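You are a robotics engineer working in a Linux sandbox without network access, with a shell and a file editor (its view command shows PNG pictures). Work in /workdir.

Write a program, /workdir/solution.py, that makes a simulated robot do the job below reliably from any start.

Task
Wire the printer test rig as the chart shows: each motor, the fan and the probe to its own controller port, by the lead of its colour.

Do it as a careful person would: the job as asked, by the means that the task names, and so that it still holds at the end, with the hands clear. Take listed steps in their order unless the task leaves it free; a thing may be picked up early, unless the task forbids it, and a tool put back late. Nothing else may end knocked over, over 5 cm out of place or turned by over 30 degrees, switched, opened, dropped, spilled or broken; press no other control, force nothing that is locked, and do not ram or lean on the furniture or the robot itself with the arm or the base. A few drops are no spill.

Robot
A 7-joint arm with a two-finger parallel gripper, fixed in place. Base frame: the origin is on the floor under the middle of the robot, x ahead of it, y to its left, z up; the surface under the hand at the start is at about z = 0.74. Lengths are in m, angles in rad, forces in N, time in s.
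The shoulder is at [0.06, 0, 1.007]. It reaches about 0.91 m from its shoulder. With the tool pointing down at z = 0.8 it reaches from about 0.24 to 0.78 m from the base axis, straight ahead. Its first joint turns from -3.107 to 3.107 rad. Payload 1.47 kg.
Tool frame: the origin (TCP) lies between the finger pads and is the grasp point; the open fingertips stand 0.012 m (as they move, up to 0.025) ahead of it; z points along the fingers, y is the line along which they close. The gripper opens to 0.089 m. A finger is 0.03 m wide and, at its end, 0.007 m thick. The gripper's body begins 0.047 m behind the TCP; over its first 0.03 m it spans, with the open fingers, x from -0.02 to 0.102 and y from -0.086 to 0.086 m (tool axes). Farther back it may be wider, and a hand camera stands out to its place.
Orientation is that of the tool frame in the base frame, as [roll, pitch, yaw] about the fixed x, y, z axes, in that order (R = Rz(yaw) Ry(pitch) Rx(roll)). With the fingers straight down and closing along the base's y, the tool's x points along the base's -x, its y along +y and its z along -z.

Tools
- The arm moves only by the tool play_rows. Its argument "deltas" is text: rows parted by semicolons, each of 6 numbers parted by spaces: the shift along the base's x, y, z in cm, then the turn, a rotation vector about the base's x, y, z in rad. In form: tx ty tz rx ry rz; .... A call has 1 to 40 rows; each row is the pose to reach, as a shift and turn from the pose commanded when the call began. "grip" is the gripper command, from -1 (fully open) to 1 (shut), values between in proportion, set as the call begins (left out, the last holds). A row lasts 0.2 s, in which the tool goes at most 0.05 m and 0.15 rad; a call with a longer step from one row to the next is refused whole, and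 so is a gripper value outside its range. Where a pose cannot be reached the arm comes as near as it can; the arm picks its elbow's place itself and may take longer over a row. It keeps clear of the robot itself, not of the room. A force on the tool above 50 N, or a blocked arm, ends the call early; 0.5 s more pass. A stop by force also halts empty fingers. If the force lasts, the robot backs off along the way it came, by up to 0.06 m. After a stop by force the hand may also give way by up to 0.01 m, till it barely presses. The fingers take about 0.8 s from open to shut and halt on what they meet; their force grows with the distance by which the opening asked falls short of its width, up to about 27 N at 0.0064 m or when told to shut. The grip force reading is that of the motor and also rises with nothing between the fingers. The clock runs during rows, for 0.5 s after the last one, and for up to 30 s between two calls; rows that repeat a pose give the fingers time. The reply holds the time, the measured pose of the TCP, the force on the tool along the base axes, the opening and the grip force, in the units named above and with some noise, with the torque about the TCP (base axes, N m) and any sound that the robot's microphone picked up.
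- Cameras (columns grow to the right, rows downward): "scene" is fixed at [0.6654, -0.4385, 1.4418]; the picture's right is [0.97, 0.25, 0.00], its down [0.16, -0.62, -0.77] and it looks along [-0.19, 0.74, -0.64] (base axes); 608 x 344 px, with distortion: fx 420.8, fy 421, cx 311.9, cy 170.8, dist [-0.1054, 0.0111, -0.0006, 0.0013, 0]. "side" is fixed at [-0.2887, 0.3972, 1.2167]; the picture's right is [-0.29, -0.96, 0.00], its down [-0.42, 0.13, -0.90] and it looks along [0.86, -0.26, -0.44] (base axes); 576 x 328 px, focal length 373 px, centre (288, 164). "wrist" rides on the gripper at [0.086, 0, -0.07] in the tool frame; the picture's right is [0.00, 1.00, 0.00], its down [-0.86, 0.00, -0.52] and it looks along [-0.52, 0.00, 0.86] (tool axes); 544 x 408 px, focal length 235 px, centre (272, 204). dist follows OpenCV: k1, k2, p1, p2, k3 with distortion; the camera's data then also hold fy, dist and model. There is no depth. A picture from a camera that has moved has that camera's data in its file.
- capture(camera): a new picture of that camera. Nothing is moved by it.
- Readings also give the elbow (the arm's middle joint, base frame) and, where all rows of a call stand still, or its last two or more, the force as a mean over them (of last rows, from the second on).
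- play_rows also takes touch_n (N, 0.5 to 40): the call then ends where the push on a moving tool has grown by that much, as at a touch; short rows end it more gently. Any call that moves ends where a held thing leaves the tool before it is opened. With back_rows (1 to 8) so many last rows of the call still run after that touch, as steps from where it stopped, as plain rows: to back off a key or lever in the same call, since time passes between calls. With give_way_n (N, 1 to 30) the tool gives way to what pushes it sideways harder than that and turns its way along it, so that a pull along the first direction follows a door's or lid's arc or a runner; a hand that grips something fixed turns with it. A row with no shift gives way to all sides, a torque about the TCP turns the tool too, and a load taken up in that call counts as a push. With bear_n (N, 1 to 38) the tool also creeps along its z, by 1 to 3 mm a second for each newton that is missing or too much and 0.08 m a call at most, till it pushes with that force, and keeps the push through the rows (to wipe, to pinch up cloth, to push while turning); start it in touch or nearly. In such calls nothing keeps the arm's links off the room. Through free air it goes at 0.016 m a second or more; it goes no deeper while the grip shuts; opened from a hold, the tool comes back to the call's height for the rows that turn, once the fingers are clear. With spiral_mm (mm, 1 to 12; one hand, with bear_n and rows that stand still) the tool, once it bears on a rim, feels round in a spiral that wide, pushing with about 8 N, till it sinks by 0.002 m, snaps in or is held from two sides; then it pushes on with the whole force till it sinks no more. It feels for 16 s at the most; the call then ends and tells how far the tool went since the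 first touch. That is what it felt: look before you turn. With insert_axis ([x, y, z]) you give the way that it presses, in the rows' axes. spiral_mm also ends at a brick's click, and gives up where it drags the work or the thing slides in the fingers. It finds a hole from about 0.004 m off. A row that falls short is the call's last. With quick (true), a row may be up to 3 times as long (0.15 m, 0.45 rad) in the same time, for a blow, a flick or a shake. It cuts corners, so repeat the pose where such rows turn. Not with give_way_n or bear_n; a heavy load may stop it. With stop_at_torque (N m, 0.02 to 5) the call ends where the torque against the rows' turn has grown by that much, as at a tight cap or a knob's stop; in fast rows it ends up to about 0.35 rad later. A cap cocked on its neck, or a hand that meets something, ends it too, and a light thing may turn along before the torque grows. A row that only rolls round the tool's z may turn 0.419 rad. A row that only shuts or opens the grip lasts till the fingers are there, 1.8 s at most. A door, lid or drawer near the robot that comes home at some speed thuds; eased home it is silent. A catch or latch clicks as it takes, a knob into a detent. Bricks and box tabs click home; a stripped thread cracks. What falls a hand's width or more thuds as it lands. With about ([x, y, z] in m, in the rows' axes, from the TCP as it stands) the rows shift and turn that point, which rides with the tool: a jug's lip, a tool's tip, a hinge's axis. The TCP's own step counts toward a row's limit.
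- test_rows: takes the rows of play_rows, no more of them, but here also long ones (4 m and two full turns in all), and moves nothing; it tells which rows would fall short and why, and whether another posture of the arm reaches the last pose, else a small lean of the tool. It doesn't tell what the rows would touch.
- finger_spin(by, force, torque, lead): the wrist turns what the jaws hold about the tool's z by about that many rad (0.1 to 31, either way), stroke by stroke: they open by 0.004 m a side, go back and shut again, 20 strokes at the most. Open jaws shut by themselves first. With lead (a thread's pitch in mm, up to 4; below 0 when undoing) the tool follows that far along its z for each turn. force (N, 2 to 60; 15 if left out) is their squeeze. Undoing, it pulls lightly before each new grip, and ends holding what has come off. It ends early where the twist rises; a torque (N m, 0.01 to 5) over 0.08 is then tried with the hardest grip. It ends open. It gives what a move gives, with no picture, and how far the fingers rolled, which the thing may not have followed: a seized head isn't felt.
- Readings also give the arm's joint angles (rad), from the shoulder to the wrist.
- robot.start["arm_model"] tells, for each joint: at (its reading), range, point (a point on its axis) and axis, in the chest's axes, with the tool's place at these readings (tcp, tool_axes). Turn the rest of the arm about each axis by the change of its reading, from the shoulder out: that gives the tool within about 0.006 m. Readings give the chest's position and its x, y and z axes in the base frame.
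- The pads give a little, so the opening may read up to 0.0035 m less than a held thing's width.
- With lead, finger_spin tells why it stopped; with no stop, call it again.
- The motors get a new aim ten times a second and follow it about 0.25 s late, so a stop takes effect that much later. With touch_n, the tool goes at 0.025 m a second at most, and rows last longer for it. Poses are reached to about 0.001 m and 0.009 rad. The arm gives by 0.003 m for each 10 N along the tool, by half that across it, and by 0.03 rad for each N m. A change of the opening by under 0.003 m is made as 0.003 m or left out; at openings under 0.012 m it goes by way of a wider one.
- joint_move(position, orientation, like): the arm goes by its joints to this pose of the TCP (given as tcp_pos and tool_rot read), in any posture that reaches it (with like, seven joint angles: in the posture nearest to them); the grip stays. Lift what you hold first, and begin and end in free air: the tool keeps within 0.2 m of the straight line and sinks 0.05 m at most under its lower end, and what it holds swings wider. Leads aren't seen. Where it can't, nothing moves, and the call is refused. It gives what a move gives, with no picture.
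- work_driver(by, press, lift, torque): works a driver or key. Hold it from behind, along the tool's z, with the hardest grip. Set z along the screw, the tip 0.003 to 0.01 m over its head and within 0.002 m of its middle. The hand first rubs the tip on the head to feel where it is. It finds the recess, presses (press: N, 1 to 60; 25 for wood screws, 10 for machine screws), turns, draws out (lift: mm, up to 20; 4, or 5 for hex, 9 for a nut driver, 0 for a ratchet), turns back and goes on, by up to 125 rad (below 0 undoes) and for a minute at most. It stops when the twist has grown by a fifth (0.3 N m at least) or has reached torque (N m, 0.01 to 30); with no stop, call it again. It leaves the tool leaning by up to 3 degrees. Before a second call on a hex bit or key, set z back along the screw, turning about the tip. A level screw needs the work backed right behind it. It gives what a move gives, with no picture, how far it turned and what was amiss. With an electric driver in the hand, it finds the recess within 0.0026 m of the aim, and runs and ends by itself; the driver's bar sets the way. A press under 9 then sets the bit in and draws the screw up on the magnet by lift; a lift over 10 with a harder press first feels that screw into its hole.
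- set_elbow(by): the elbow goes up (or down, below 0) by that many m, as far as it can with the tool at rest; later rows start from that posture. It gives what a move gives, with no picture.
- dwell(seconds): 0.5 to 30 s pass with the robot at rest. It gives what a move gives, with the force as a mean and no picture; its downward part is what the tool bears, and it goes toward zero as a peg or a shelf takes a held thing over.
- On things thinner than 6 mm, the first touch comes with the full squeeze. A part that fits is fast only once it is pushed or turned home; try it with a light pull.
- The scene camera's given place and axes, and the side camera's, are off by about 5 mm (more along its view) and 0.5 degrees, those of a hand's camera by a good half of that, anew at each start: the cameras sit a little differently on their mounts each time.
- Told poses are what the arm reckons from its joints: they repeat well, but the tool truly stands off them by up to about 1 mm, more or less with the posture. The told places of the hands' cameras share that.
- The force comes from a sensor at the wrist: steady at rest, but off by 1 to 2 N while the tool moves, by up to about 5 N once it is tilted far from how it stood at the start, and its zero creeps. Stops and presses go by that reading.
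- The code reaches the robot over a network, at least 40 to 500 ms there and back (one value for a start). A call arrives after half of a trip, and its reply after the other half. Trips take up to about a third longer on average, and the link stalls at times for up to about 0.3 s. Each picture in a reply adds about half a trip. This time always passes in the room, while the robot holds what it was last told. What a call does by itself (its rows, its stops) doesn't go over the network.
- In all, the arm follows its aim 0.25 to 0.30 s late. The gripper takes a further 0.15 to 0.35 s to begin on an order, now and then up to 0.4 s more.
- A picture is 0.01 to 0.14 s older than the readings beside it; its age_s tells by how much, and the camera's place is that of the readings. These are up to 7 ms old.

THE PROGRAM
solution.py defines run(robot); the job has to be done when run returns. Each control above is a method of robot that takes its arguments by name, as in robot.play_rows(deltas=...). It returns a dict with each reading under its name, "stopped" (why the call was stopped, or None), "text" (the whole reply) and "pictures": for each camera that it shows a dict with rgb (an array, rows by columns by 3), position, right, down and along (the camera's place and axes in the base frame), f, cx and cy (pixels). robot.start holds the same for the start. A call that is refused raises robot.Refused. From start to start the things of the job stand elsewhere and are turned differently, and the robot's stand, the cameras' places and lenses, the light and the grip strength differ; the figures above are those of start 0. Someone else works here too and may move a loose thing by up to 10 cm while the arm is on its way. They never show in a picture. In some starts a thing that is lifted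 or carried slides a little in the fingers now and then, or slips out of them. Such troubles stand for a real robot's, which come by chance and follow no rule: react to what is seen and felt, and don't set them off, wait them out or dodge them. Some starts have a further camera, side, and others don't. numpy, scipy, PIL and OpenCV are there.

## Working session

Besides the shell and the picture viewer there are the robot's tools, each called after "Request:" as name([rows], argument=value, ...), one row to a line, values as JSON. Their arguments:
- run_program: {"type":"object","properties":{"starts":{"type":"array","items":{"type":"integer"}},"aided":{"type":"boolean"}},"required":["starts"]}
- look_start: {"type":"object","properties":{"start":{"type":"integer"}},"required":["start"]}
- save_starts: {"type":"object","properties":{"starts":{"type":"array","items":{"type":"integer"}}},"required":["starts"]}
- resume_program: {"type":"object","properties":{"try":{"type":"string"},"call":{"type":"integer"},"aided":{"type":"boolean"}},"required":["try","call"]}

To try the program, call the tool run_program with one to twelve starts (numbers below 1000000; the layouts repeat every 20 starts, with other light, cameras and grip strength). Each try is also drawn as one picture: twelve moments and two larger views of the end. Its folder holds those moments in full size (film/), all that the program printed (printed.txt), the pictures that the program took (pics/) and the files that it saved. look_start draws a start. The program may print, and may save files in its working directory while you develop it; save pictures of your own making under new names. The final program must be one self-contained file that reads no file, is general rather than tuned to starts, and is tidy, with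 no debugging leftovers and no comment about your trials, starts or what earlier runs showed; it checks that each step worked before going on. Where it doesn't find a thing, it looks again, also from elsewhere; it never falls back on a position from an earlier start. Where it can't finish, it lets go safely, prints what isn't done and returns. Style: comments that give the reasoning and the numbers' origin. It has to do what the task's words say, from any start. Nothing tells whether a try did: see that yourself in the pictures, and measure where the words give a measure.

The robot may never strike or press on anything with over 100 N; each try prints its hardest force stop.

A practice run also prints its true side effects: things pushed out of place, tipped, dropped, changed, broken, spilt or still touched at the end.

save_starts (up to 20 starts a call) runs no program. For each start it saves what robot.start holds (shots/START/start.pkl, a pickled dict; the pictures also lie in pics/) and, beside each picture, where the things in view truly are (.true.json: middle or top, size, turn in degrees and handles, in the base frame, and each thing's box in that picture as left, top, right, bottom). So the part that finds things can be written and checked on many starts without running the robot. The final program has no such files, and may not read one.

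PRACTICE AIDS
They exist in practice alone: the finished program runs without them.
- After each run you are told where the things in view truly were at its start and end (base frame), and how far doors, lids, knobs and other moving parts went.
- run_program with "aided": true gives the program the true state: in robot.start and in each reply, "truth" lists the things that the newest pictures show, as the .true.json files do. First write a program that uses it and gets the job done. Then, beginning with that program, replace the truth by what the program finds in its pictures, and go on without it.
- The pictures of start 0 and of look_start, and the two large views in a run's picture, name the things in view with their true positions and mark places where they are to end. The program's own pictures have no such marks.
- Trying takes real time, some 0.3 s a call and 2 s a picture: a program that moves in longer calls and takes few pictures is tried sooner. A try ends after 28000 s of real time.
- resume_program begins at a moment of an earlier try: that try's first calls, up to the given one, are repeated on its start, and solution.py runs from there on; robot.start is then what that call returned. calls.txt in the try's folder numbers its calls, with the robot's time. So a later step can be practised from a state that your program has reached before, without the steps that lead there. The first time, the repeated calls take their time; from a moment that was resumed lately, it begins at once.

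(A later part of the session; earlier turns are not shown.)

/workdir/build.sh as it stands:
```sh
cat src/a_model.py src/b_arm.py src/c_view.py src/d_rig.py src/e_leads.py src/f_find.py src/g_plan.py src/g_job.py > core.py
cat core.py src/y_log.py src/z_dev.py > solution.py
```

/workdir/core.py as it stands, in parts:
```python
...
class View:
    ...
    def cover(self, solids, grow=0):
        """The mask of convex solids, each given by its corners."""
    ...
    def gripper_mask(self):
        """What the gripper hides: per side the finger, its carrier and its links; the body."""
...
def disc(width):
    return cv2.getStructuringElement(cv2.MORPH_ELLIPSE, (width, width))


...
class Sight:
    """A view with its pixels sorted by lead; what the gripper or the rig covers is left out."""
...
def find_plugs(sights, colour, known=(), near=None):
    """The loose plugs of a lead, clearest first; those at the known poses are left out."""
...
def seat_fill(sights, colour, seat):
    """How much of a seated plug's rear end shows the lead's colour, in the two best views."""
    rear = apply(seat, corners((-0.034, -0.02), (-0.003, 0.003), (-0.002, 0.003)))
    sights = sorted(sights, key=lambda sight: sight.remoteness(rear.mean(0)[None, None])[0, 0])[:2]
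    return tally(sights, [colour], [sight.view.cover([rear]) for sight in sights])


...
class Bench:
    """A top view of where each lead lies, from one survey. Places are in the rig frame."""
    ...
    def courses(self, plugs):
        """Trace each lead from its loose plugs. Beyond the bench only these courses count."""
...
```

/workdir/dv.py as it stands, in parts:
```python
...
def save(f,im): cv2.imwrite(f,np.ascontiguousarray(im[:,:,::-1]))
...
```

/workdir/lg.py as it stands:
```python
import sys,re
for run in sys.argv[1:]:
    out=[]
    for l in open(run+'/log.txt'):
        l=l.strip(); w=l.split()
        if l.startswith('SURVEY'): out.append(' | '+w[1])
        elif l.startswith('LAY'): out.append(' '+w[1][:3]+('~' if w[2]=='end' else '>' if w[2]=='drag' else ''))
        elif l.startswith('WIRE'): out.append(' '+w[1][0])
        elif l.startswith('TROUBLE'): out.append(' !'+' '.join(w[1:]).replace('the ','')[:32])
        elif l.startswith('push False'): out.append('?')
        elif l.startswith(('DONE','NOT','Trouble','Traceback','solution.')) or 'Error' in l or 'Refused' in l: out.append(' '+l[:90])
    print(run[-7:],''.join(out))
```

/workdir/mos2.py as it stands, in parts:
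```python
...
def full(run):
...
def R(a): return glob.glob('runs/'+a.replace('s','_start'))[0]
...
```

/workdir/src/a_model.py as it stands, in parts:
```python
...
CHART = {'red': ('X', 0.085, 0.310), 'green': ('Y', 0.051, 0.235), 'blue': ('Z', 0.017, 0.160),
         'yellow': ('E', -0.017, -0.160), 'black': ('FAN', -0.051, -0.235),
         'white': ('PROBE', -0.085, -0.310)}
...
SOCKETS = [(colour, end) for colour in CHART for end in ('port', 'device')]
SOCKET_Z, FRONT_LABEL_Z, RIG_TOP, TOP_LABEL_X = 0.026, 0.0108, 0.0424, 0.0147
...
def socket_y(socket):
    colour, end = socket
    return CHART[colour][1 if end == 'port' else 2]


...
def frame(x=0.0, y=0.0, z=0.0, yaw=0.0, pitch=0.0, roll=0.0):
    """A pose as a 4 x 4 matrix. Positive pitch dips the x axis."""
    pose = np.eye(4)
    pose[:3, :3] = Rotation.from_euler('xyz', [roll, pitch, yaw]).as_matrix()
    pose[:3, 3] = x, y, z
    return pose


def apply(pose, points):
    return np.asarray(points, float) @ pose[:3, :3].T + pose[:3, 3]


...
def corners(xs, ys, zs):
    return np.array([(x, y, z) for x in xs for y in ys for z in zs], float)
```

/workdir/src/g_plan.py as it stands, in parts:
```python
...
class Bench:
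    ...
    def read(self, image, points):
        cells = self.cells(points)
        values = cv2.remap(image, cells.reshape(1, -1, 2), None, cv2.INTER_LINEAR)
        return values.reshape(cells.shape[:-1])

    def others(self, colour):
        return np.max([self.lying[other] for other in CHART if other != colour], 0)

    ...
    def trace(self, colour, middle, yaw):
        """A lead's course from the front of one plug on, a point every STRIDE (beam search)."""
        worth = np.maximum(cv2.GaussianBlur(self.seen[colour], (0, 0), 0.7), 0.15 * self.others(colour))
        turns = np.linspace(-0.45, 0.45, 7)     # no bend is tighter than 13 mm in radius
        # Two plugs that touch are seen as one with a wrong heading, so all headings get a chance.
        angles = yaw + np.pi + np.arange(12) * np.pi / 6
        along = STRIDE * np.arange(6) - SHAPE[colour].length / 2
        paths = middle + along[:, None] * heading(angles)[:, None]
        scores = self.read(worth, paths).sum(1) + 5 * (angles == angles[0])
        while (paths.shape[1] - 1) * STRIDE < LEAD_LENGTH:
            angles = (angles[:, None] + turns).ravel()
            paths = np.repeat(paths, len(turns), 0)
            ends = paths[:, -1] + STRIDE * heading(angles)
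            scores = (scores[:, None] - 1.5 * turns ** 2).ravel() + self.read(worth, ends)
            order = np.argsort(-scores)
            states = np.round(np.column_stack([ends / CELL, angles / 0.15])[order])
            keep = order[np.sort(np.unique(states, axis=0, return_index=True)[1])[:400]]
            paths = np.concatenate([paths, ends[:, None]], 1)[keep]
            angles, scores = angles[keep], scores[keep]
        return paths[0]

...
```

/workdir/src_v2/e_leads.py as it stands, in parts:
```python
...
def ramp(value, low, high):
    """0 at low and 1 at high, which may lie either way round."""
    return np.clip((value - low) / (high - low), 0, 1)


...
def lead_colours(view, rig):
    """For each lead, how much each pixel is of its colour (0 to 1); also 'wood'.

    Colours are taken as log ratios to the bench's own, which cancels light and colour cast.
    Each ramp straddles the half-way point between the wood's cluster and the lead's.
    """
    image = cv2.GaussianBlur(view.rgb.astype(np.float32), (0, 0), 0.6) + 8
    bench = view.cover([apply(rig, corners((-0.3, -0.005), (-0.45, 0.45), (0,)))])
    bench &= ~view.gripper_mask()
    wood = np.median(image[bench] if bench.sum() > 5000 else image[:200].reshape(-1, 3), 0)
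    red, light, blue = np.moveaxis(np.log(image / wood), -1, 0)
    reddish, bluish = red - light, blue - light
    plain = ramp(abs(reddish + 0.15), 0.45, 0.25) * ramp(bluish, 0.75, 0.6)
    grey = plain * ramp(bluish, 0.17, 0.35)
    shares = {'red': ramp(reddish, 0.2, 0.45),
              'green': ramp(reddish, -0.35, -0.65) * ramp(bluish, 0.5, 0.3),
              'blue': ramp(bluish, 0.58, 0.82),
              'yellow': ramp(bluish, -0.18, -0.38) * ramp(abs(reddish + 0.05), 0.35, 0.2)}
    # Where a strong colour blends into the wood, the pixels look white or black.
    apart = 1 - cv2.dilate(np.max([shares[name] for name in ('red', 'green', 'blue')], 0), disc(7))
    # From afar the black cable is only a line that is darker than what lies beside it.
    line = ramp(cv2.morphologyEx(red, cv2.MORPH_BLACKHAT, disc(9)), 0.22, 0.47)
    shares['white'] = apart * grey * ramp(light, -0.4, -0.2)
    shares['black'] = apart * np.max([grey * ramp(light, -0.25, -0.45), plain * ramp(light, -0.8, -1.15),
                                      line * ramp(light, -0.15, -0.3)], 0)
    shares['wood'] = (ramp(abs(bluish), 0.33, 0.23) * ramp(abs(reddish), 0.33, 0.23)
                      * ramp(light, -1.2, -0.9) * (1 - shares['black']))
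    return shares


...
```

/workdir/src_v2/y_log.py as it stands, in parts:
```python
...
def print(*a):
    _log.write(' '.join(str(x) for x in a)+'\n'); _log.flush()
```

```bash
            print('  plugs', [(bench.place(plug)[0].round(3), round(np.degrees(bench.place(plug)[1])), bool(bench.hampered(plug))) for plug in plugs])
            if len(plugs) < len(sockets):
                raise Trouble('a plug is not to be seen')
            plug, socket = bench.wiring(plugs, sockets)
            # If laying it out anew has not helped three times, the fingers may as well try.
            if bench.hampered(plug) and len(self.records[relay.colour].poor_drops) < 3:
                raise Trouble('a plug does not lie free')
            print('WIRE', socket[1])
            self.plug_in(plug, socket)

    def work_on(self, relay):
        record = self.records[relay.colour]
        try:
            self.lay_out(relay)
        except Trouble:
            record.missed_grips.append(relay.grip[:2, 3])
            raise
        if not relay.length:
            record.drags += 1
            return
        try:
            self.wire_laid(relay)
        except Trouble:
            record.poor_drops.append(relay.drop[:2, 3])
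            raise

    def step(self, shift):
        """Look at everything and do the next thing; says if all is wired and seen to be so."""
        bench = self.survey_all(shift)
        # A plug in its socket fills 0.8 or more of the place, an empty socket 0.1 or less.
        fills = {socket: seat_fill(bench.sights, socket[0], self.seat(socket)) for socket in SOCKETS}
        print('SURVEY', self.count, round(self.arm.state['time']), 'call', self.robot.count, ' '.join('%s%.1f' % ('*' * (s in self.wired), f) for s, f in fills.items()))
        self.entered = {socket for socket in self.entered if fills[socket] > 0.4}
        self.wired &= self.entered
        if len(self.wired) == len(SOCKETS):
            return True
        if self.entered - self.wired:
            print('PRESS', self.entered - self.wired)
            self.press_home(min(self.entered - self.wired))
            return False
        courses = bench.courses({colour: self.loose_plugs(bench.sights, colour)
                                 for colour in CHART if self.open_sockets(colour)})
        if not courses:
            raise Trouble('no loose lead is in sight')
        relays = [bench.relay(colour, course, self.open_sockets(colour), self.records[colour])
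                  for colour, course in courses.items()]
        relay = min(relays, key=lambda relay: relay.cost)
        print('  costs', {r.colour[:3]: round(float(r.cost), 2) for r in relays})
        print('LAY', relay.colour, 'drag' if not relay.length else 'bend' if len(self.open_sockets(relay.colour)) == 2 else 'end', round(np.degrees(relay.turn)) % 180, relay.grip[:2, 3], round(np.degrees(yaw_of(relay.grip))), '->', relay.drop[:2, 3], round(np.degrees(yaw_of(relay.drop))), round(relay.length, 3))
        self.work_on(relay)
        return False

    def wire_all(self):
        shifts = cycle((0.0, 0.04, -0.04))
        shift = next(shifts)
        for self.count in range(MOST_STEPS):
            try:
                if self.step(shift):
                    return
            except Trouble as trouble:
                print('TROUBLE', trouble)
                shift = next(shifts)    # what was misjudged may look clearer from elsewhere
E
sed -i 's/^from collections import namedtuple$/from collections import namedtuple\nfrom itertools import cycle/' src/a_model.py
cat > src/z_dev.py <<'E'

import pickle
np.set_printoptions(precision=3,suppress=True,linewidth=200)
class Counted:
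    def __init__(s,r): s.r=r; s.count=0; s.start=r.start; s.Refused=r.Refused
    def __getattr__(s,n):
        f=getattr(s.r,n)
        def g(**k):
            s.count+=1; out=f(**k)
            if isinstance(out,dict) and 'N' in str(out.get('stopped')) and 'force' in str(out.get('stopped')) and 'asked' not in str(out.get('stopped')): print('  STOP',s.count,out['stopped'][:100])
            return out
        return g
def run(robot):
    j=Job(Counted(robot)); N=[]; B=[]
    def note(what,hold):
        if what=='before': return
        v=j.look(); N.append(dict(what=what,hold=hold,view=v.__dict__,rig=j.rig,state={k:x for k,x in j.arm.state.items() if k!='pictures'}))
    j.note=note
    try:
        j.measure_rig(); print('rig',j.rig[:3,3],yaw_of(j.rig)); pickle.dump((j.rig,j.fix,j.mount),open('cal.pkl','wb'))
        if robot.start['time']>0:
            b=j.survey_all(0); j.wired={s for s in SOCKETS if seat_fill(b.sights,s[0],j.seat(s))>0.6}; j.entered=set(j.wired)
        j.wire_all()
        print('DONE',len(j.wired),j.arm.state['time'])
    except Exception:
        import traceback; print(traceback.format_exc())
    pickle.dump(N,open('notes.pkl','wb'))
E
sh build.sh; cat tb.py; sed -i 's/,\[\],0)/,Record())/' tc.py; sed -i 's/b\.maps/b.seen/g' tb.py; sed -i 's/for c in CHART}$/for c in CHART if sum(s[0]==c for s in wired)<2}/' tc.py;  python3 tc.py 013s43:9 013s69:6 013s67:9 013s62:7
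```

```text
from mos import *
import time
COL={'red':(255,40,40),'green':(0,220,0),'blue':(60,90,255),'yellow':(255,230,0),'black':(160,0,200),'white':(255,255,255)}
def paint_bench(b):
    im=np.zeros(b.maps['red'].shape+(3,),np.float32)
    for c,m in b.maps.items(): im+=m[...,None]*COL[c]
    im=np.clip(im,0,255).astype(np.uint8).transpose(1,0,2)[::-1,::-1]
    return np.ascontiguousarray(cv2.resize(im,None,fx=1.5,fy=1.5))
def px(b,p): 
    p=np.asarray(p); return np.round(np.stack([(b.ys[-1]-p[...,1])/CELL*1.5+.25,(b.xs[-1]-p[...,0])/CELL*1.5+.25],-1)).astype(np.int32)
def views(run):
    rig=rig_of(run)
    mount=frame(0.086,0,-0.07); mount[:3,:3]=np.array([[0,1,0],[-0.857,0,-0.515],[-0.515,0,0.857]]).T
    V=[View(pic(f),None,mount,0.089) for f in sorted(glob.glob(run+'/pics/*_wrist.png'),key=lambda f:int(f.split('/')[-1].split('_')[0]))]
    return rig,[v for v in V if abs((inverse(rig)@v.tool)[2,3]-0.2)<0.006]
if __name__=='__main__':
    ims=[]
    for run in ('runs/011_start0','runs/011_start5'):
        rig,V=views(run)
        for k in (0,3):
            S=[Sight(v,rig) for v in V[6*k:6*k+6]]; t=time.time(); b=Bench(S,rig); im=paint_bench(b)
            for c in CHART:
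                P=find_plugs(S,c)[:2]
                if P:
                    p=b.trace(P[0]); q=px(b,p)
                    for i,u in enumerate(q): cv2.circle(im,tuple(map(int,u)),4 if i==len(q)//2 else 1,(0,255,255),1)
                    d=np.linalg.norm(p-apply(inverse(rig),P[-1].pose[:3,3])[:2],axis=1); print(c[:3],len(P),round(d[-1],3),end='; ')
            print(time.time()-t); ims.append(im)
    save('v/a.png',tile(ims,2))
gre> 1.48; 
blu 0.20; bla 0.56; 
blu> 0.81; whi> 0.75; 
bla> 0.63; 
```

View /workdir/v/a.png

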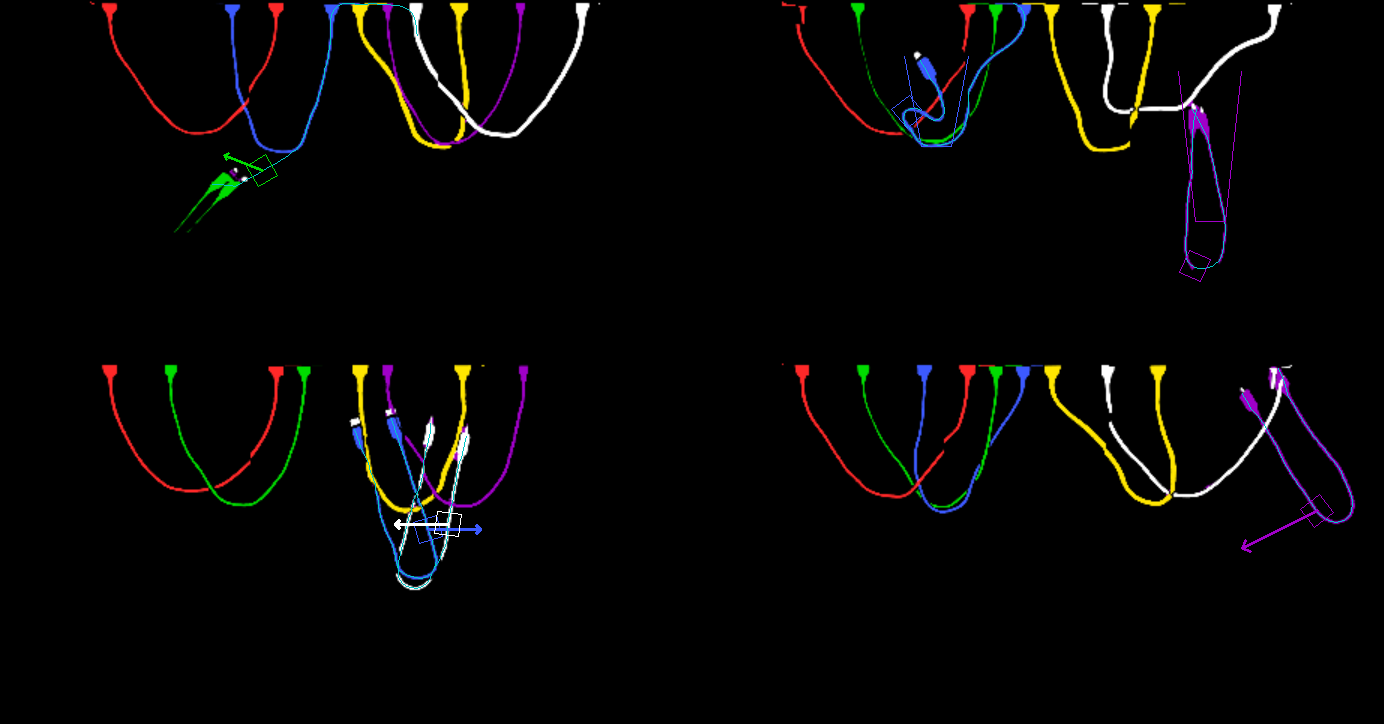

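```bash
cd /workdir && python3 - <<'E'
s=open('src/g_plan.py').read()
old="""        worth = np.maximum(cv2.GaussianBlur(self.seen[colour], (0, 0), 0.7), 0.15 * self.others(colour))
"""
new="""        # Where the lead is not seen it most likely runs under another, for 0.08 m at the most.
        own = cv2.GaussianBlur(self.seen[colour], (0, 0), 0.7)
        worth = np.maximum(own, 0.15 * self.others(colour) * cv2.dilate(own, disc(41)))
"""
assert old in s
s=s.replace(old,new).replace("+ 5 * (angles == angles[0])","+ 4 * (angles == angles[0])")
open('src/g_plan.py','w').write(s)
E
sh build.sh; python3 tc.py 013s43:9,0 013s67:0,10
```

```text
gre 0.49; 
red 0.48; gre 0.68; blu 0.49; yel 0.44; bla 0.47; whi 0.44; 
red 0.48; gre> 0.61; blu> 0.68; yel 0.62; bla 0.44; whi> 0.70; 
blu> 0.90; whi> 0.95; 
```

View /workdir/v/a.png

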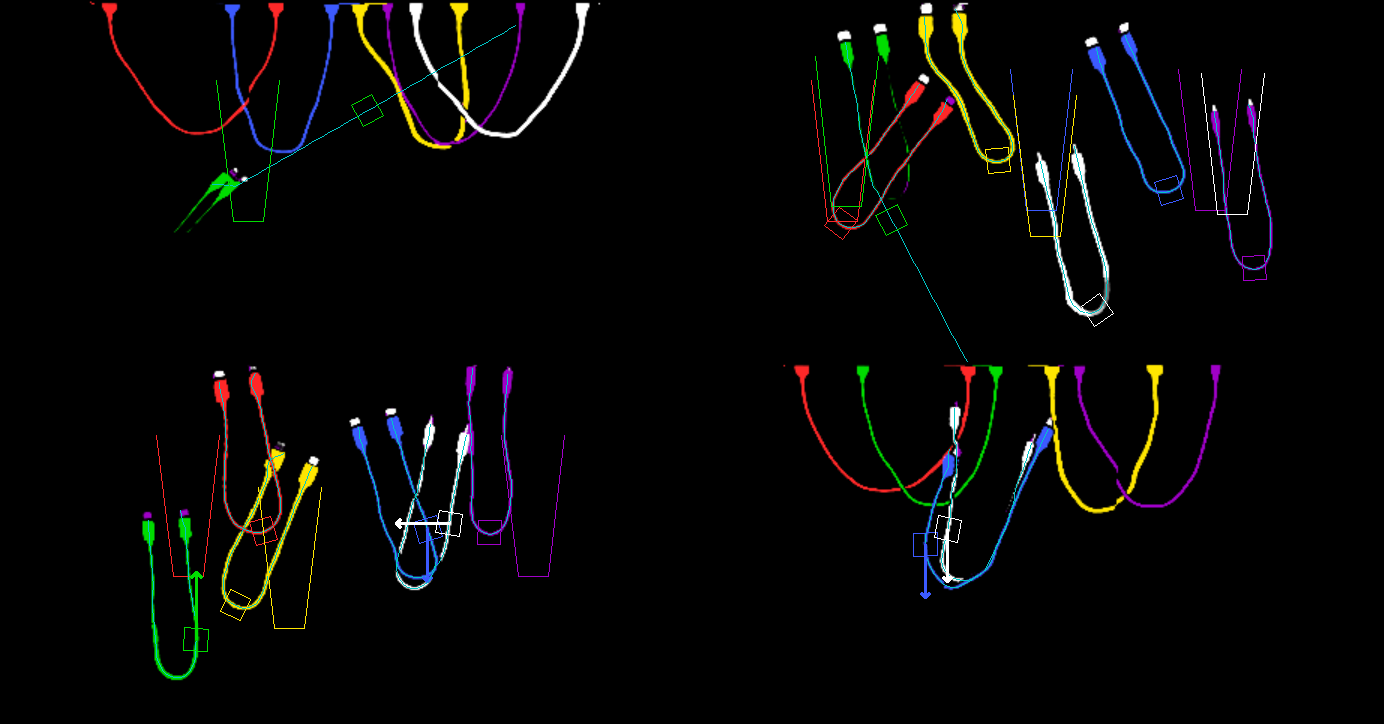

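```bash
cd /workdir && cat > t15.py <<'E'
from tb import *
from mos2 import full,R
ims=[]
for a in ('013s43:0:1','013s69:0:0'):
    run,i,k=a.split(':'); rig,S=full(R(run)); v=S[int(i)][int(k)]
    if run=='013s43':
        v=max(S[0],key=lambda v:Sight(v,rig).colours['green'].sum())
    image = cv2.GaussianBlur(v.rgb.astype(np.float32), (0, 0), 0.6) + 8
    bench = v.cover([apply(rig, corners((-0.3, -0.005), (-0.45, 0.45), (0,)))]) & ~v.gripper_mask()
    wood = np.median(image[bench],0); red, light, blue = np.moveaxis(np.log(image / wood), -1, 0)
    r,b=red-light,blue-light
    H=np.histogram2d(-b[bench],r[bench],bins=408,range=[[-1.4,1],[-1.4,1.0]])[0]
    H=np.repeat((np.clip(np.log1p(cv2.GaussianBlur(H,(0,0),1)*8)*70,0,255)).astype(np.uint8)[...,None],3,2).copy()
    for t in np.arange(-1.2,1,0.2):
        p=int((t+1.4)*170); cv2.line(H,(p,0),(p,407),(90,0,0) if abs(t)>.01 else (255,0,0)); cv2.line(H,(0,p),(407,p),(90,0,0) if abs(t)>.01 else (255,0,0))
    g=np.repeat((Sight(v,rig).colours['green']*255).astype(np.uint8)[...,None],3,2)
    ims.append(np.hstack([v.rgb,g,H]))
save('v/a.png',np.vstack(ims))
E
python3 t15.py
```

```text
(no output)
```

View /workdir/v/a.png

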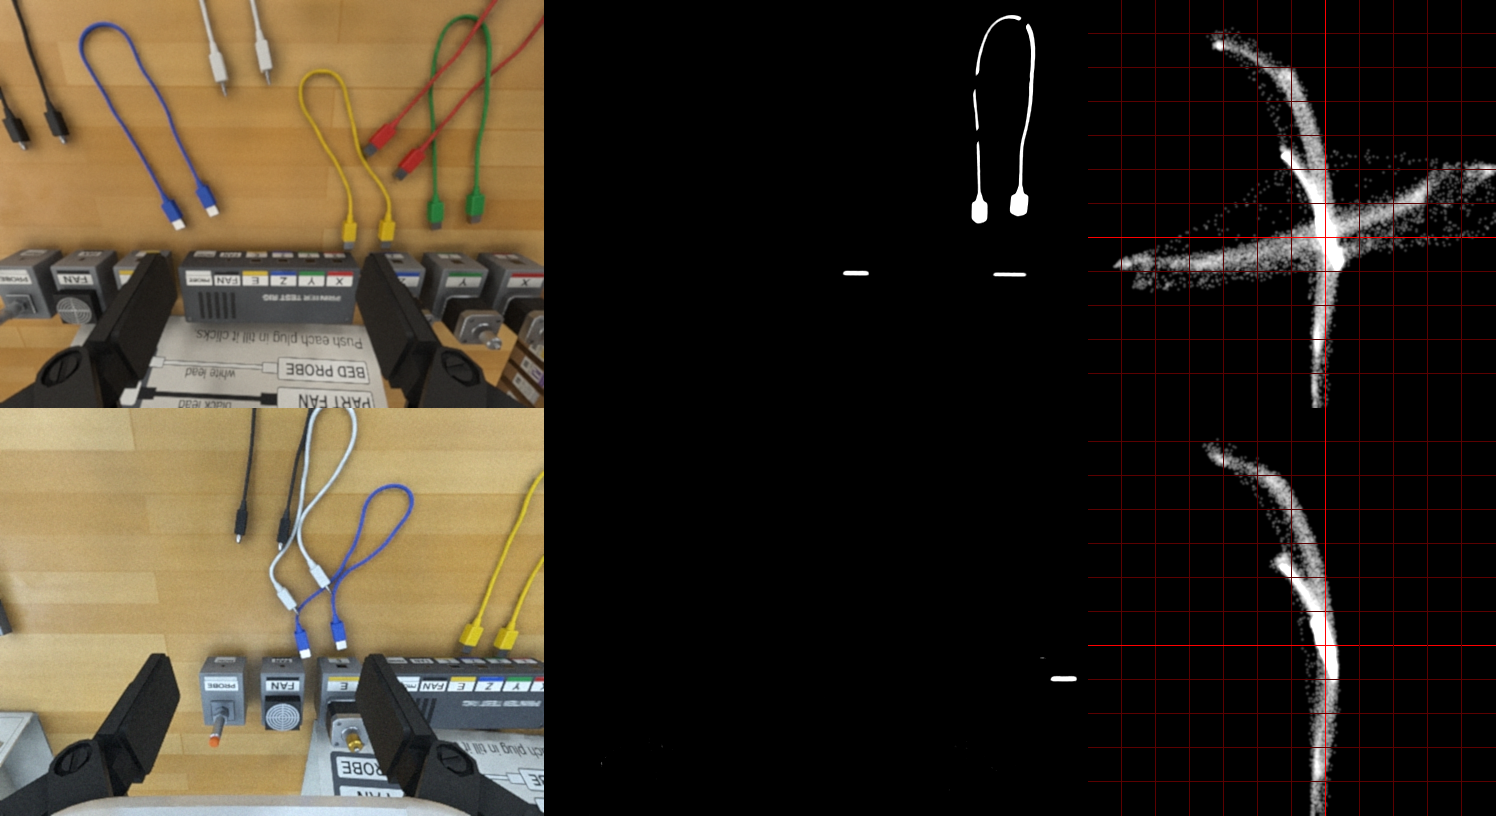

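```bash
cd /workdir && python3 - <<'E'
s=open('src/e_leads.py').read()
old="""'green': ramp(reddish, -0.35, -0.65) * ramp(bluish, 0.5, 0.3),"""
new="""'green': ramp(reddish + 0.5 * np.maximum(bluish, 0), -0.17, -0.42) * ramp(bluish, 0.5, 0.3),"""
assert old in s
open('src/e_leads.py','w').write(s.replace(old,new))
E
sh build.sh; nproc; cat > t16.py <<'E'
from tb import *
from mos2 import full,R
from multiprocessing import Pool
cv2.setNumThreads(1)
def f(run):
    rig,SS=full(run); out=[]
    for i,V in enumerate(SS):
        S=[Sight(v,rig) for v in V]; b=Bench(S,rig,np.array([0.06,0,1.0]))
        seat=lambda s:rig@frame(0,socket_y(s),SOCKET_Z)
        wired=[s for s in SOCKETS if seat_fill(S,s[0],seat(s))>0.6]
        P={c:find_plugs(S,c,[seat(s) for s in wired if s[0]==c])[:2-sum(s[0]==c for s in wired)] for c in CHART if sum(s[0]==c for s in wired)<2}
        C=b.courses(P)
        for c in P:
            q=b.read(b.seen[c],C[c]).mean() if c in C else -1
            if q<0.7 or not P[c]: out.append('%d:%s %d %.2f'%(i,c[:3],len(P[c]),q))
    return run[-2:],len(SS),out
if __name__=='__main__':
    with Pool(4) as p:
        for r in p.map(f,sorted(glob.glob(sys.argv[1]))): print(*r)
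E
time python3 t16.py 'runs/013*'
```

```text
2
41 14 []
43 13 ['4:gre 2 0.47', '9:gre 1 0.48', '10:gre 1 0.48', '11:gre 1 0.48']
46 12 []
48 9 []
50 8 ['3:bla 0 0.92']
62 15 []
67 15 ['10:whi 2 0.59']
69 12 ['2:yel 2 0.46', '3:yel 2 0.46', '4:yel 1 0.42']
real	2m51.331s
user	5m15.356s
sys	0m5.370s
```

```bash
cd /workdir && python3 - <<'E'
s=open('lg.py').read()
s=s.replace("        elif l.startswith('push False')","        elif l.startswith('behind'): out.append('B')\n        elif l.startswith('STOP'): out.append(' STOP')\n        elif l.startswith('PRESS'): out.append(' PRESS')\n        elif l.startswith('grip') and w[1]!='0': out.append('r')\n        elif l.startswith('land 0.032'): out.append('w')\n        elif l.startswith('push False')")
open('lg.py','w').write(s)
E
python3 -m pyflakes solution.py 2>/dev/null | head; python3 -c "import solution"; rm -f log.txt
```

```text
(no output)
```

Request:
run_program(starts=[45,51,52,53,54,55,56,57,58,59,82])

```text
start 45: the program ran to its end; ended at 1248 s after 603 calls; force stops 0; side effects: none; picture: runs/014_start45/film.png
truly, at the start (base frame, m): red lead middle [0.328, -0.071, 0.743]; red plug middle [0.453, -0.084, 0.746], turned -107.0 degrees; red plug middle [0.439, -0.13, 0.746], turned -107.0 degrees; green lead middle [0.406, 0.058, 0.743]; green plug middle [0.52, 0.11, 0.746], turned -76.0 degrees; green plug middle [0.531, 0.063, 0.746], turned -76.0 degrees; blue lead middle [0.372, -0.232, 0.743]; blue plug middle [0.493, -0.201, 0.746], turned -87.0 degrees; blue plug middle [0.496, -0.249, 0.746], turned -87.0 degrees; yellow lead middle [0.454, -0.066, 0.744]; yellow plug middle [0.566, -0.012, 0.746], turned -76.0 degrees; yellow plug middle [0.578, -0.058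, 0.746], turned -76.0 degrees; black lead middle [0.414, -0.413, 0.743]; black plug middle [0.534, -0.443, 0.746], turned -115.0 degrees; black plug middle [0.514, -0.486, 0.746], turned -115.0 degrees; white lead middle [0.474, -0.326, 0.743]
truly, at the end (base frame, m): red lead middle [0.513, 0.011, 0.759]; red plug middle [0.613, 0.12, 0.766], turned -89.0 degrees; red plug middle [0.613, -0.105, 0.766], turned -90.0 degrees; green lead middle [0.498, -0.045, 0.753]; green plug middle [0.613, 0.045, 0.766], turned -89.0 degrees; green plug middle [0.613, -0.139, 0.766], turned -91.0 degrees; blue lead middle [0.495, -0.102, 0.75]; blue plug middle [0.613, -0.03, 0.766], turned -89.0 degrees; blue plug middle [0.613, -0.173, 0.766], turned -91.0 degrees; yellow lead middle [0.495, -0.276, 0.753]; yellow plug middle [0.613, -0.207, 0.766], turned -90.0 degrees; yellow plug middle [0.613, -0.349, 0.766], turned -92.0 degrees; black lead middle [0.498, -0.335, 0.752]; black plug middle [0.611, -0.241, 0.766], turned -89.0 degrees; black plug middle [0.61, -0.425, 0.766], turned -90.0 degrees; white lead middle [0.504, -0.389, 0.751]

start 51: the program ran to its end; ended at 1347 s after 704 calls; force stops 1, the hardest at 50 N; side effects: none; picture: runs/014_start51/film.png
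truly, at the start (base frame, m): red lead middle [0.477, 0.054, 0.743]; red plug middle [0.601, 0.076, 0.746], turned -91.0 degrees; red plug middle [0.6, 0.028, 0.746], turned -91.0 degrees; green lead middle [0.385, 0.175, 0.743]; green plug middle [0.508, 0.152, 0.746], turned -112.0 degrees; green plug middle [0.49, 0.107, 0.746], turned -112.0 degrees; blue lead middle [0.389, -0.231, 0.743]; blue plug middle [0.512, -0.206, 0.746], turned -89.0 degrees; blue plug middle [0.512, -0.254, 0.746], turned -89.0 degrees; yellow lead middle [0.359, -0.111, 0.743]; yellow plug middle [0.484, -0.114, 0.746], turned -102.0 degrees; yellow plug middle [0.474, -0.161, 0.746], turned -102.0 degrees; black lead middle [0.429, -0.441, 0.743]; black plug middle [0.545, -0.483, 0.746], turned -121.0 degrees; black plug middle [0.52, -0.524, 0.746], turned -121.0 degrees; white lead middle [0.419, -0.345, 0.743]
truly, at the end (base frame, m): red lead middle [0.504, 0.008, 0.752]; red plug middle [0.613, 0.12, 0.766], turned -88.0 degrees; red plug middle [0.613, -0.105, 0.766], turned -91.0 degrees; green lead middle [0.497, -0.046, 0.755]; green plug middle [0.612, 0.045, 0.766], turned -90.0 degrees; green plug middle [0.613, -0.139, 0.766], turned -91.0 degrees; blue lead middle [0.494, -0.1, 0.752]; blue plug middle [0.613, -0.03, 0.766], turned -90.0 degrees; blue plug middle [0.613, -0.173, 0.766], turned -91.0 degrees; yellow lead middle [0.495, -0.273, 0.752]; yellow plug middle [0.612, -0.207, 0.766], turned -90.0 degrees; yellow plug middle [0.613, -0.35, 0.766], turned -90.0 degrees; black lead middle [0.498, -0.332, 0.751]; black plug middle [0.611, -0.241, 0.766], turned -89.0 degrees; black plug middle [0.611, -0.425, 0.766], turned -91.0 degrees; white lead middle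 [0.504, -0.387, 0.752]

start 52: the program ran to its end; ended at 1230 s after 634 calls; force stops 0; side effects: none; picture: runs/014_start52/film.png
truly, at the start (base frame, m): red lead middle [0.326, 0.084, 0.743]; red plug middle [0.445, 0.122, 0.746], turned -84.0 degrees; red plug middle [0.45, 0.074, 0.746], turned -84.0 degrees; green lead middle [0.311, 0.178, 0.743]; green plug middle [0.43, 0.216, 0.746], turned -83.0 degrees; green plug middle [0.436, 0.169, 0.746], turned -83.0 degrees; blue lead middle [0.324, -0.182, 0.745]; blue plug middle [0.412, -0.093, 0.746], turned -55.0 degrees; blue plug middle [0.439, -0.132, 0.746], turned -54.0 degrees; yellow lead middle [0.422, -0.152, 0.746]; yellow plug middle [0.532, -0.079, 0.746], turned -67.0 degrees; yellow plug middle [0.535, -0.126, 0.746], turned -62.0 degrees; black lead middle [0.397, -0.281, 0.743]; black plug middle [0.508, -0.335, 0.746], turned -127.0 degrees; black plug middle [0.479, -0.374, 0.746], turned -127.0 degrees; white lead middle [0.414, -0.186, 0.744]
truly, at the end (base frame, m): red lead middle [0.454, 0.108, 0.753]; red plug middle [0.563, 0.22, 0.766], turned -89.0 degrees; red plug middle [0.563, -0.005, 0.766], turned -91.0 degrees; green lead middle [0.449, 0.052, 0.751]; green plug middle [0.563, 0.145, 0.766], turned -89.0 degrees; green plug middle [0.563, -0.039, 0.766], turned -90.0 degrees; blue lead middle [0.444, -0.002, 0.754]; blue plug middle [0.563, 0.07, 0.766], turned -91.0 degrees; blue plug middle [0.563, -0.073, 0.766], turned -90.0 degrees; yellow lead middle [0.446, -0.17, 0.753]; yellow plug middle [0.563, -0.107, 0.766], turned -90.0 degrees; yellow plug middle [0.563, -0.25, 0.766], turned -92.0 degrees; black lead middle [0.447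, -0.234, 0.751]; black plug middle [0.561, -0.141, 0.766], turned -89.0 degrees; black plug middle [0.56, -0.325, 0.766], turned -91.0 degrees; white lead middle [0.453, -0.287, 0.757]

start 53: the program ran to its end; ended at 1179 s after 614 calls; force stops 0; side effects: none; picture: runs/014_start53/film.png
truly, at the start (base frame, m): red lead middle [0.446, -0.021, 0.743]; red plug middle [0.566, -0.054, 0.746], turned -116.0 degrees; red plug middle [0.545, -0.097, 0.746], turned -116.0 degrees; green lead middle [0.379, 0.084, 0.743]; green plug middle [0.499, 0.048, 0.746], turned -118.0 degrees; green plug middle [0.477, 0.006, 0.746], turned -118.0 degrees; blue lead middle [0.43, -0.335, 0.743]; blue plug middle [0.549, -0.325, 0.746], turned -89.0 degrees; blue plug middle [0.549, -0.373, 0.746], turned -88.0 degrees; yellow lead middle [0.36, -0.194, 0.743]; yellow plug middle [0.485, -0.193, 0.746], turned -101.0 degrees; yellow plug middle [0.477, -0.24, 0.746], turned -101.0 degrees; black lead middle [0.469, -0.455, 0.743]; black plug middle [0.591, -0.473, 0.746], turned -110.0 degrees; black plug middle [0.575, -0.518, 0.746], turned -110.0 degrees; white lead middle [0.371, -0.33, 0.743]
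truly, at the end (base frame, m): red lead middle [0.503, -0.041, 0.752]; red plug middle [0.613, 0.07, 0.766], turned -89.0 degrees; red plug middle [0.612, -0.154, 0.766], turned -93.0 degrees; green lead middle [0.498, -0.098, 0.752]; green plug middle [0.613, -0.005, 0.766], turned -89.0 degrees; green plug middle [0.613, -0.189, 0.766], turned -91.0 degrees; blue lead middle [0.496, -0.142, 0.753]; blue plug middle [0.613, -0.08, 0.766], turned -90.0 degrees; blue plug middle [0.613, -0.223, 0.766], turned -90.0 degrees; yellow lead middle [0.495, -0.33, 0.755]; yellow plug middle [0.612, -0.257, 0.766], turned -89.0 degrees; yellow plug middle [0.613, -0.4, 0.766], turned -90.0 degrees; black lead middle [0.498, -0.384, 0.751]; black plug middle [0.611, -0.291, 0.766], turned -89.0 degrees; black plug middle [0.611, -0.475, 0.766], turned -91.0 degrees; white lead middle [0.504, -0.438, 0.752]

start 54: the program ran to its end; ended at 1414 s after 686 calls; force stops 0; side effects: none; picture: runs/014_start54/film.png
truly, at the start (base frame, m): red lead middle [0.162, 0.465, 0.743]; red plug middle [0.107, 0.577, 0.746], turned 15.0 degrees; red plug middle [0.153, 0.589, 0.746], turned 15.0 degrees; green lead middle [-0.043, 0.437, 0.743]; green plug middle [-0.005, 0.557, 0.746], turned -29.0 degrees; green plug middle [0.037, 0.533, 0.746], turned -29.0 degrees; blue lead middle [0.323, 0.365, 0.743]; blue plug middle [0.285, 0.484, 0.746], turned 7.0 degrees; blue plug middle [0.332, 0.49, 0.746], turned 7.0 degrees; yellow lead middle [0.245, 0.439, 0.743]; yellow plug middle [0.226, 0.561, 0.746], turned 2.0 degrees; yellow plug middle [0.274, 0.562, 0.746], turned 2.0 degrees; black lead middle [0.408, 0.474, 0.745]; black plug middle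 [0.463, 0.584, 0.746], turned -38.0 degrees; black plug middle [0.501, 0.555, 0.746], turned -36.0 degrees; white lead middle [0.395, 0.458, 0.743]
truly, at the end (base frame, m): red lead middle [0.039, 0.503, 0.754]; red plug middle [-0.069, 0.612, 0.766], turned 3.0 degrees; red plug middle [0.155, 0.613, 0.766], turned -1.0 degrees; green lead middle [0.097, 0.5, 0.755]; green plug middle [0.005, 0.613, 0.766], turned 1.0 degrees; green plug middle [0.189, 0.613, 0.766], turned 1.0 degrees; blue lead middle [0.15, 0.494, 0.753]; blue plug middle [0.08, 0.613, 0.766], turned 1.0 degrees; blue plug middle [0.223, 0.613, 0.766], turned 0.0 degrees; yellow lead middle [0.322, 0.495, 0.751]; yellow plug middle [0.257, 0.613, 0.766], turned 0.0 degrees; yellow plug middle [0.4, 0.613, 0.766], turned -1.0 degrees; black lead middle [0.383, 0.498, 0.755]; black plug middle [0.291, 0.61, 0.767], turned -1.0 degrees; black plug middle [0.475, 0.611, 0.766], turned 0.0 degrees; white lead middle [0.438, 0.504, 0.752]

start 55: the program ran to its end; ended at 1082 s after 605 calls; force stops 0; side effects: none; picture: runs/014_start55/film.png
truly, at the start (base frame, m): red lead middle [0.405, 0.296, 0.743]; red plug middle [0.486, 0.391, 0.746], turned -52.0 degrees; red plug middle [0.516, 0.354, 0.746], turned -52.0 degrees; green lead middle [0.315, 0.404, 0.743]; green plug middle [0.386, 0.508, 0.746], turned -45.0 degrees; green plug middle [0.42, 0.474, 0.746], turned -45.0 degrees; blue lead middle [0.534, 0.173, 0.744]; blue plug middle [0.625, 0.259, 0.746], turned -58.0 degrees; blue plug middle [0.65, 0.218, 0.746], turned -58.0 degrees; yellow lead middle [0.494, 0.172, 0.743]; yellow plug middle [0.524, 0.293, 0.746], turned -24.0 degrees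; yellow plug middle [0.567, 0.273, 0.746], turned -26.0 degrees; black lead middle [0.536, -0.069, 0.741]; black plug middle [0.607, 0.031, 0.746], turned -47.0 degrees; black plug middle [0.64, -0.004, 0.746], turned -47.0 degrees; white lead middle [0.587, 0.084, 0.743]
truly, at the end (base frame, m): red lead middle [0.422, 0.361, 0.752]; red plug middle [0.42, 0.518, 0.766], turned -44.0 degrees; red plug middle [0.578, 0.359, 0.766], turned -47.0 degrees; green lead middle [0.457, 0.318, 0.751]; green plug middle [0.472, 0.464, 0.766], turned -43.0 degrees; green plug middle [0.603, 0.335, 0.766], turned -46.0 degrees; blue lead middle [0.493, 0.276, 0.754]; blue plug middle [0.525, 0.412, 0.766], turned -44.0 degrees; blue plug middle [0.627, 0.311, 0.766], turned -46.0 degrees; yellow lead middle [0.62, 0.153, 0.759]; yellow plug middle [0.65, 0.286, 0.766], turned -45.0 degrees; yellow plug middle [0.751, 0.185, 0.766], turned -45.0 degrees; black lead middle [0.658, 0.117, 0.752]; black plug middle [0.673, 0.261, 0.766], turned -45.0 degrees; black plug middle [0.803, 0.132, 0.766], turned -46.0 degrees; white lead middle [0.702, 0.081, 0.751]

start 56: the program ran to its end; ended at 1169 s after 607 calls; force stops 0; side effects: none; picture: runs/014_start56/film.png
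truly, at the start (base frame, m): red lead middle [0.228, 0.49, 0.743]; red plug middle [0.341, 0.545, 0.746], turned -75.0 degrees; red plug middle [0.353, 0.499, 0.746], turned -75.0 degrees; green lead middle [0.136, 0.538, 0.743]; green plug middle [0.22, 0.631, 0.746], turned -53.0 degrees; green plug middle [0.249, 0.593, 0.746], turned -53.0 degrees; blue lead middle [0.431, 0.358, 0.744]; blue plug middle [0.475, 0.462, 0.746], turned -41.0 degrees; blue plug middle [0.523, 0.456, 0.746], turned -40.0 degrees; yellow lead middle [0.395, 0.407, 0.743]; yellow plug middle [0.402, 0.532, 0.746], turned -16.0 degrees; yellow plug middle [0.446, 0.52, 0.746], turned -15.0 degrees; black lead middle [0.541, 0.136, 0.743]; black plug middle [0.645, 0.201, 0.746], turned -69.0 degrees; black plug middle [0.662, 0.157, 0.746], turned -69.0 degrees; white lead middle [0.474, 0.244, 0.743]
truly, at the end (base frame, m): red lead middle [0.315, 0.539, 0.752]; red plug middle [0.314, 0.695, 0.766], turned -44.0 degrees; red plug middle [0.472, 0.536, 0.766], turned -46.0 degrees; green lead middle [0.35, 0.496, 0.751]; green plug middle [0.367, 0.641, 0.766], turned -43.0 degrees; green plug middle [0.497, 0.512, 0.766], turned -46.0 degrees; blue lead middle [0.387, 0.455, 0.756]; blue plug middle [0.42, 0.589, 0.766], turned -45.0 degrees; blue plug middle [0.52, 0.488, 0.766], turned -46.0 degrees; yellow lead middle [0.51, 0.33, 0.753]; yellow plug middle [0.544, 0.463, 0.766], turned -44.0 degrees; yellow plug middle [0.646, 0.363, 0.766], turned -46.0 degrees; black lead middle [0.552, 0.293, 0.753]; black plug middle [0.567, 0.438, 0.766], turned -44.0 degrees; black plug middle [0.697, 0.308, 0.766], turned -46.0 degrees; white lead middle [0.594, 0.259, 0.752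]

start 57: the program ran to its end; ended at 1284 s after 594 calls; force stops 0; side effects: none; picture: runs/014_start57/film.png
truly, at the start (base frame, m): red lead middle [0.336, -0.119, 0.743]; red plug middle [0.46, -0.098, 0.746], turned -92.0 degrees; red plug middle [0.458, -0.146, 0.746], turned -92.0 degrees; green lead middle [0.475, -0.043, 0.743]; green plug middle [0.578, 0.025, 0.746], turned -65.0 degrees; green plug middle [0.598, -0.019, 0.746], turned -65.0 degrees; blue lead middle [0.466, -0.361, 0.743]; blue plug middle [0.592, -0.365, 0.746], turned -103.0 degrees; blue plug middle [0.581, -0.412, 0.746], turned -103.0 degrees; yellow lead middle [0.386, -0.24, 0.743]; yellow plug middle [0.505, -0.202, 0.746], turned -84.0 degrees; yellow plug middle [0.51, -0.25, 0.746], turned -84.0 degrees; black lead middle [0.381, -0.609, 0.744]; black plug middle [0.49, -0.552, 0.746], turned -71.0 degrees; black plug middle [0.504, -0.594, 0.746], turned -70.0 degrees; white lead middle [0.473, -0.568, 0.743]
truly, at the end (base frame, m): red lead middle [0.504, -0.094, 0.752]; red plug middle [0.613, 0.02, 0.766], turned -89.0 degrees; red plug middle [0.613, -0.205, 0.766], turned -91.0 degrees; green lead middle [0.498, -0.146, 0.751]; green plug middle [0.613, -0.055, 0.766], turned -90.0 degrees; green plug middle [0.613, -0.239, 0.766], turned -92.0 degrees; blue lead middle [0.494, -0.199, 0.754]; blue plug middle [0.613, -0.13, 0.766], turned -91.0 degrees; blue plug middle [0.613, -0.273, 0.766], turned -92.0 degrees; yellow lead middle [0.494, -0.375, 0.753]; yellow plug middle [0.613, -0.307, 0.766], turned -91.0 degrees; yellow plug middle [0.612, -0.45, 0.766], turned -90.0 degrees; black lead middle [0.498, -0.434,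 0.751]; black plug middle [0.611, -0.341, 0.766], turned -89.0 degrees; black plug middle [0.611, -0.525, 0.766], turned -91.0 degrees; white lead middle [0.503, -0.487, 0.753]

start 58: the program ran to its end; ended at 1404 s after 798 calls; force stops 0; side effects: none; picture: runs/014_start58/film.png
truly, at the start (base frame, m): red lead middle [0.346, 0.277, 0.745]; red plug middle [0.417, 0.379, 0.746], turned -49.0 degrees; red plug middle [0.452, 0.345, 0.746], turned -46.0 degrees; green lead middle [0.305, 0.365, 0.743]; green plug middle [0.352, 0.484, 0.746], turned -30.0 degrees; green plug middle [0.385, 0.455, 0.746], turned -32.0 degrees; blue lead middle [0.476, 0.2, 0.743]; blue plug middle [0.565, 0.288, 0.746], turned -56.0 degrees; blue plug middle [0.592, 0.248, 0.746], turned -56.0 degrees; yellow lead middle [0.372, 0.341, 0.743]; yellow plug middle [0.461, 0.424, 0.746], turned -57.0 degrees; yellow plug middle [0.492, 0.387, 0.746], turned -59.0 degrees; black lead middle [0.54, -0.063, 0.741]; black plug middle [0.614, 0.035, 0.746], turned -48.0 degrees; black plug middle [0.646, -0.001, 0.746], turned -48.0 degrees; white lead middle [0.573, 0.152, 0.743]
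truly, at the end (base frame, m): red lead middle [0.388, 0.395, 0.757]; red plug middle [0.543, 0.394, 0.766], turned 135.0 degrees; red plug middle [0.384, 0.553, 0.766], turned 137.0 degrees; green lead middle [0.421, 0.353, 0.752]; green plug middle [0.437, 0.5, 0.766], turned -43.0 degrees; green plug middle [0.566, 0.37, 0.766], turned -46.0 degrees; blue lead middle [0.457, 0.313, 0.752]; blue plug middle [0.49, 0.447, 0.766], turned -44.0 degrees; blue plug middle [0.591, 0.347, 0.766], turned -46.0 degrees; yellow lead middle [0.587, 0.183, 0.758]; yellow plug middle [0.716, 0.221, 0.766], turned 134.0 degrees; yellow plug middle [0.615, 0.322, 0.766], turned 135.0 degrees; black lead middle [0.626, 0.149, 0.751]; black plug middle [0.638, 0.296, 0.765], turned -44.0 degrees; black plug middle [0.768, 0.167, 0.766], turned -46.0 degrees; white lead middle [0.665, 0.119, 0.751]

start 59: the program ran to its end; ended at 1412 s after 691 calls; force stops 0; side effects: none; picture: runs/014_start59/film.png
truly, at the start (base frame, m): red lead middle [0.274, 0.31, 0.744]; red plug middle [0.368, 0.403, 0.746], turned -48.0 degrees; red plug middle [0.384, 0.353, 0.746], turned -53.0 degrees; green lead middle [0.305, 0.381, 0.743]; green plug middle [0.362, 0.481, 0.746], turned -26.0 degrees; green plug middle [0.405, 0.46, 0.746], turned -26.0 degrees; blue lead middle [0.551, 0.189, 0.743]; blue plug middle [0.62, 0.294, 0.746], turned -45.0 degrees; blue plug middle [0.655, 0.26, 0.746], turned -45.0 degrees; yellow lead middle [0.363, 0.241, 0.743]; yellow plug middle [0.468, 0.304, 0.746], turned -71.0 degrees; yellow plug middle [0.489, 0.261, 0.746], turned -74.0 degrees; black lead middle [0.637, 0.002, 0.744]; black plug middle [0.732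, 0.081, 0.746], turned -61.0 degrees; black plug middle [0.755, 0.038, 0.746], turned -62.0 degrees; white lead middle [0.667, 0.08, 0.743]
truly, at the end (base frame, m): red lead middle [0.387, 0.397, 0.752]; red plug middle [0.384, 0.554, 0.766], turned -44.0 degrees; red plug middle [0.543, 0.395, 0.766], turned -46.0 degrees; green lead middle [0.409, 0.377, 0.752]; green plug middle [0.437, 0.501, 0.766], turned -45.0 degrees; green plug middle [0.567, 0.371, 0.766], turned -47.0 degrees; blue lead middle [0.458, 0.313, 0.755]; blue plug middle [0.49, 0.448, 0.766], turned -45.0 degrees; blue plug middle [0.592, 0.346, 0.766], turned -45.0 degrees; yellow lead middle [0.594, 0.179, 0.752]; yellow plug middle [0.615, 0.323, 0.766], turned -46.0 degrees; yellow plug middle [0.717, 0.221, 0.766], turned -45.0 degrees; black lead middle [0.635, 0.167, 0.755]; black plug middle [0.638, 0.296, 0.765], turned 137.0 degrees; black plug middle [0.767, 0.167, 0.766], turned 133.0 degrees; white lead middle [0.667, 0.117, 0.751]

start 82: the program ran to its end; ended at 1752 s after 1014 calls; force stops 0; side effects: none; picture: runs/014_start82/film.png
truly, at the start (base frame, m): red lead middle [0.339, -0.13, 0.743]; red plug middle [0.463, -0.116, 0.746], turned -95.0 degrees; red plug middle [0.459, -0.164, 0.746], turned -95.0 degrees; green lead middle [0.284, -0.098, 0.744]; green plug middle [0.388, -0.029, 0.746], turned -68.0 degrees; green plug middle [0.407, -0.073, 0.746], turned -67.0 degrees; blue lead middle [0.379, -0.404, 0.743]; blue plug middle [0.48, -0.338, 0.746], turned -61.0 degrees; blue plug middle [0.504, -0.38, 0.746], turned -61.0 degrees; yellow lead middle [0.5, -0.161, 0.743]; yellow plug middle [0.594, -0.084, 0.746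], turned -97.0 degrees; yellow plug middle [0.587, -0.131, 0.746], turned -97.0 degrees; black lead middle [0.484, -0.654, 0.743]; black plug middle [0.572, -0.567, 0.746], turned -56.0 degrees; black plug middle [0.598, -0.607, 0.746], turned -56.0 degrees; white lead middle [0.338, -0.483, 0.743]
truly, at the end (base frame, m): red lead middle [0.504, -0.091, 0.753]; red plug middle [0.613, 0.02, 0.766], turned -89.0 degrees; red plug middle [0.613, -0.205, 0.766], turned -90.0 degrees; green lead middle [0.497, -0.147, 0.753]; green plug middle [0.612, -0.055, 0.766], turned -89.0 degrees; green plug middle [0.612, -0.239, 0.766], turned -92.0 degrees; blue lead middle [0.496, -0.192, 0.75]; blue plug middle [0.613, -0.13, 0.766], turned -90.0 degrees; blue plug middle [0.613, -0.273, 0.766], turned -91.0 degrees; yellow lead middle [0.502, -0.402, 0.759]; yellow plug middle [0.613, -0.307, 0.766], turned -91.0 degrees; yellow plug middle [0.613, -0.449, 0.766], turned -92.0 degrees; black lead middle [0.498, -0.434, 0.757]; black plug middle [0.611, -0.341, 0.767], turned -90.0 degrees; black plug middle [0.611, -0.525, 0.766], turned -90.0 degrees; white lead middle [0.503, -0.485, 0.755]
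```

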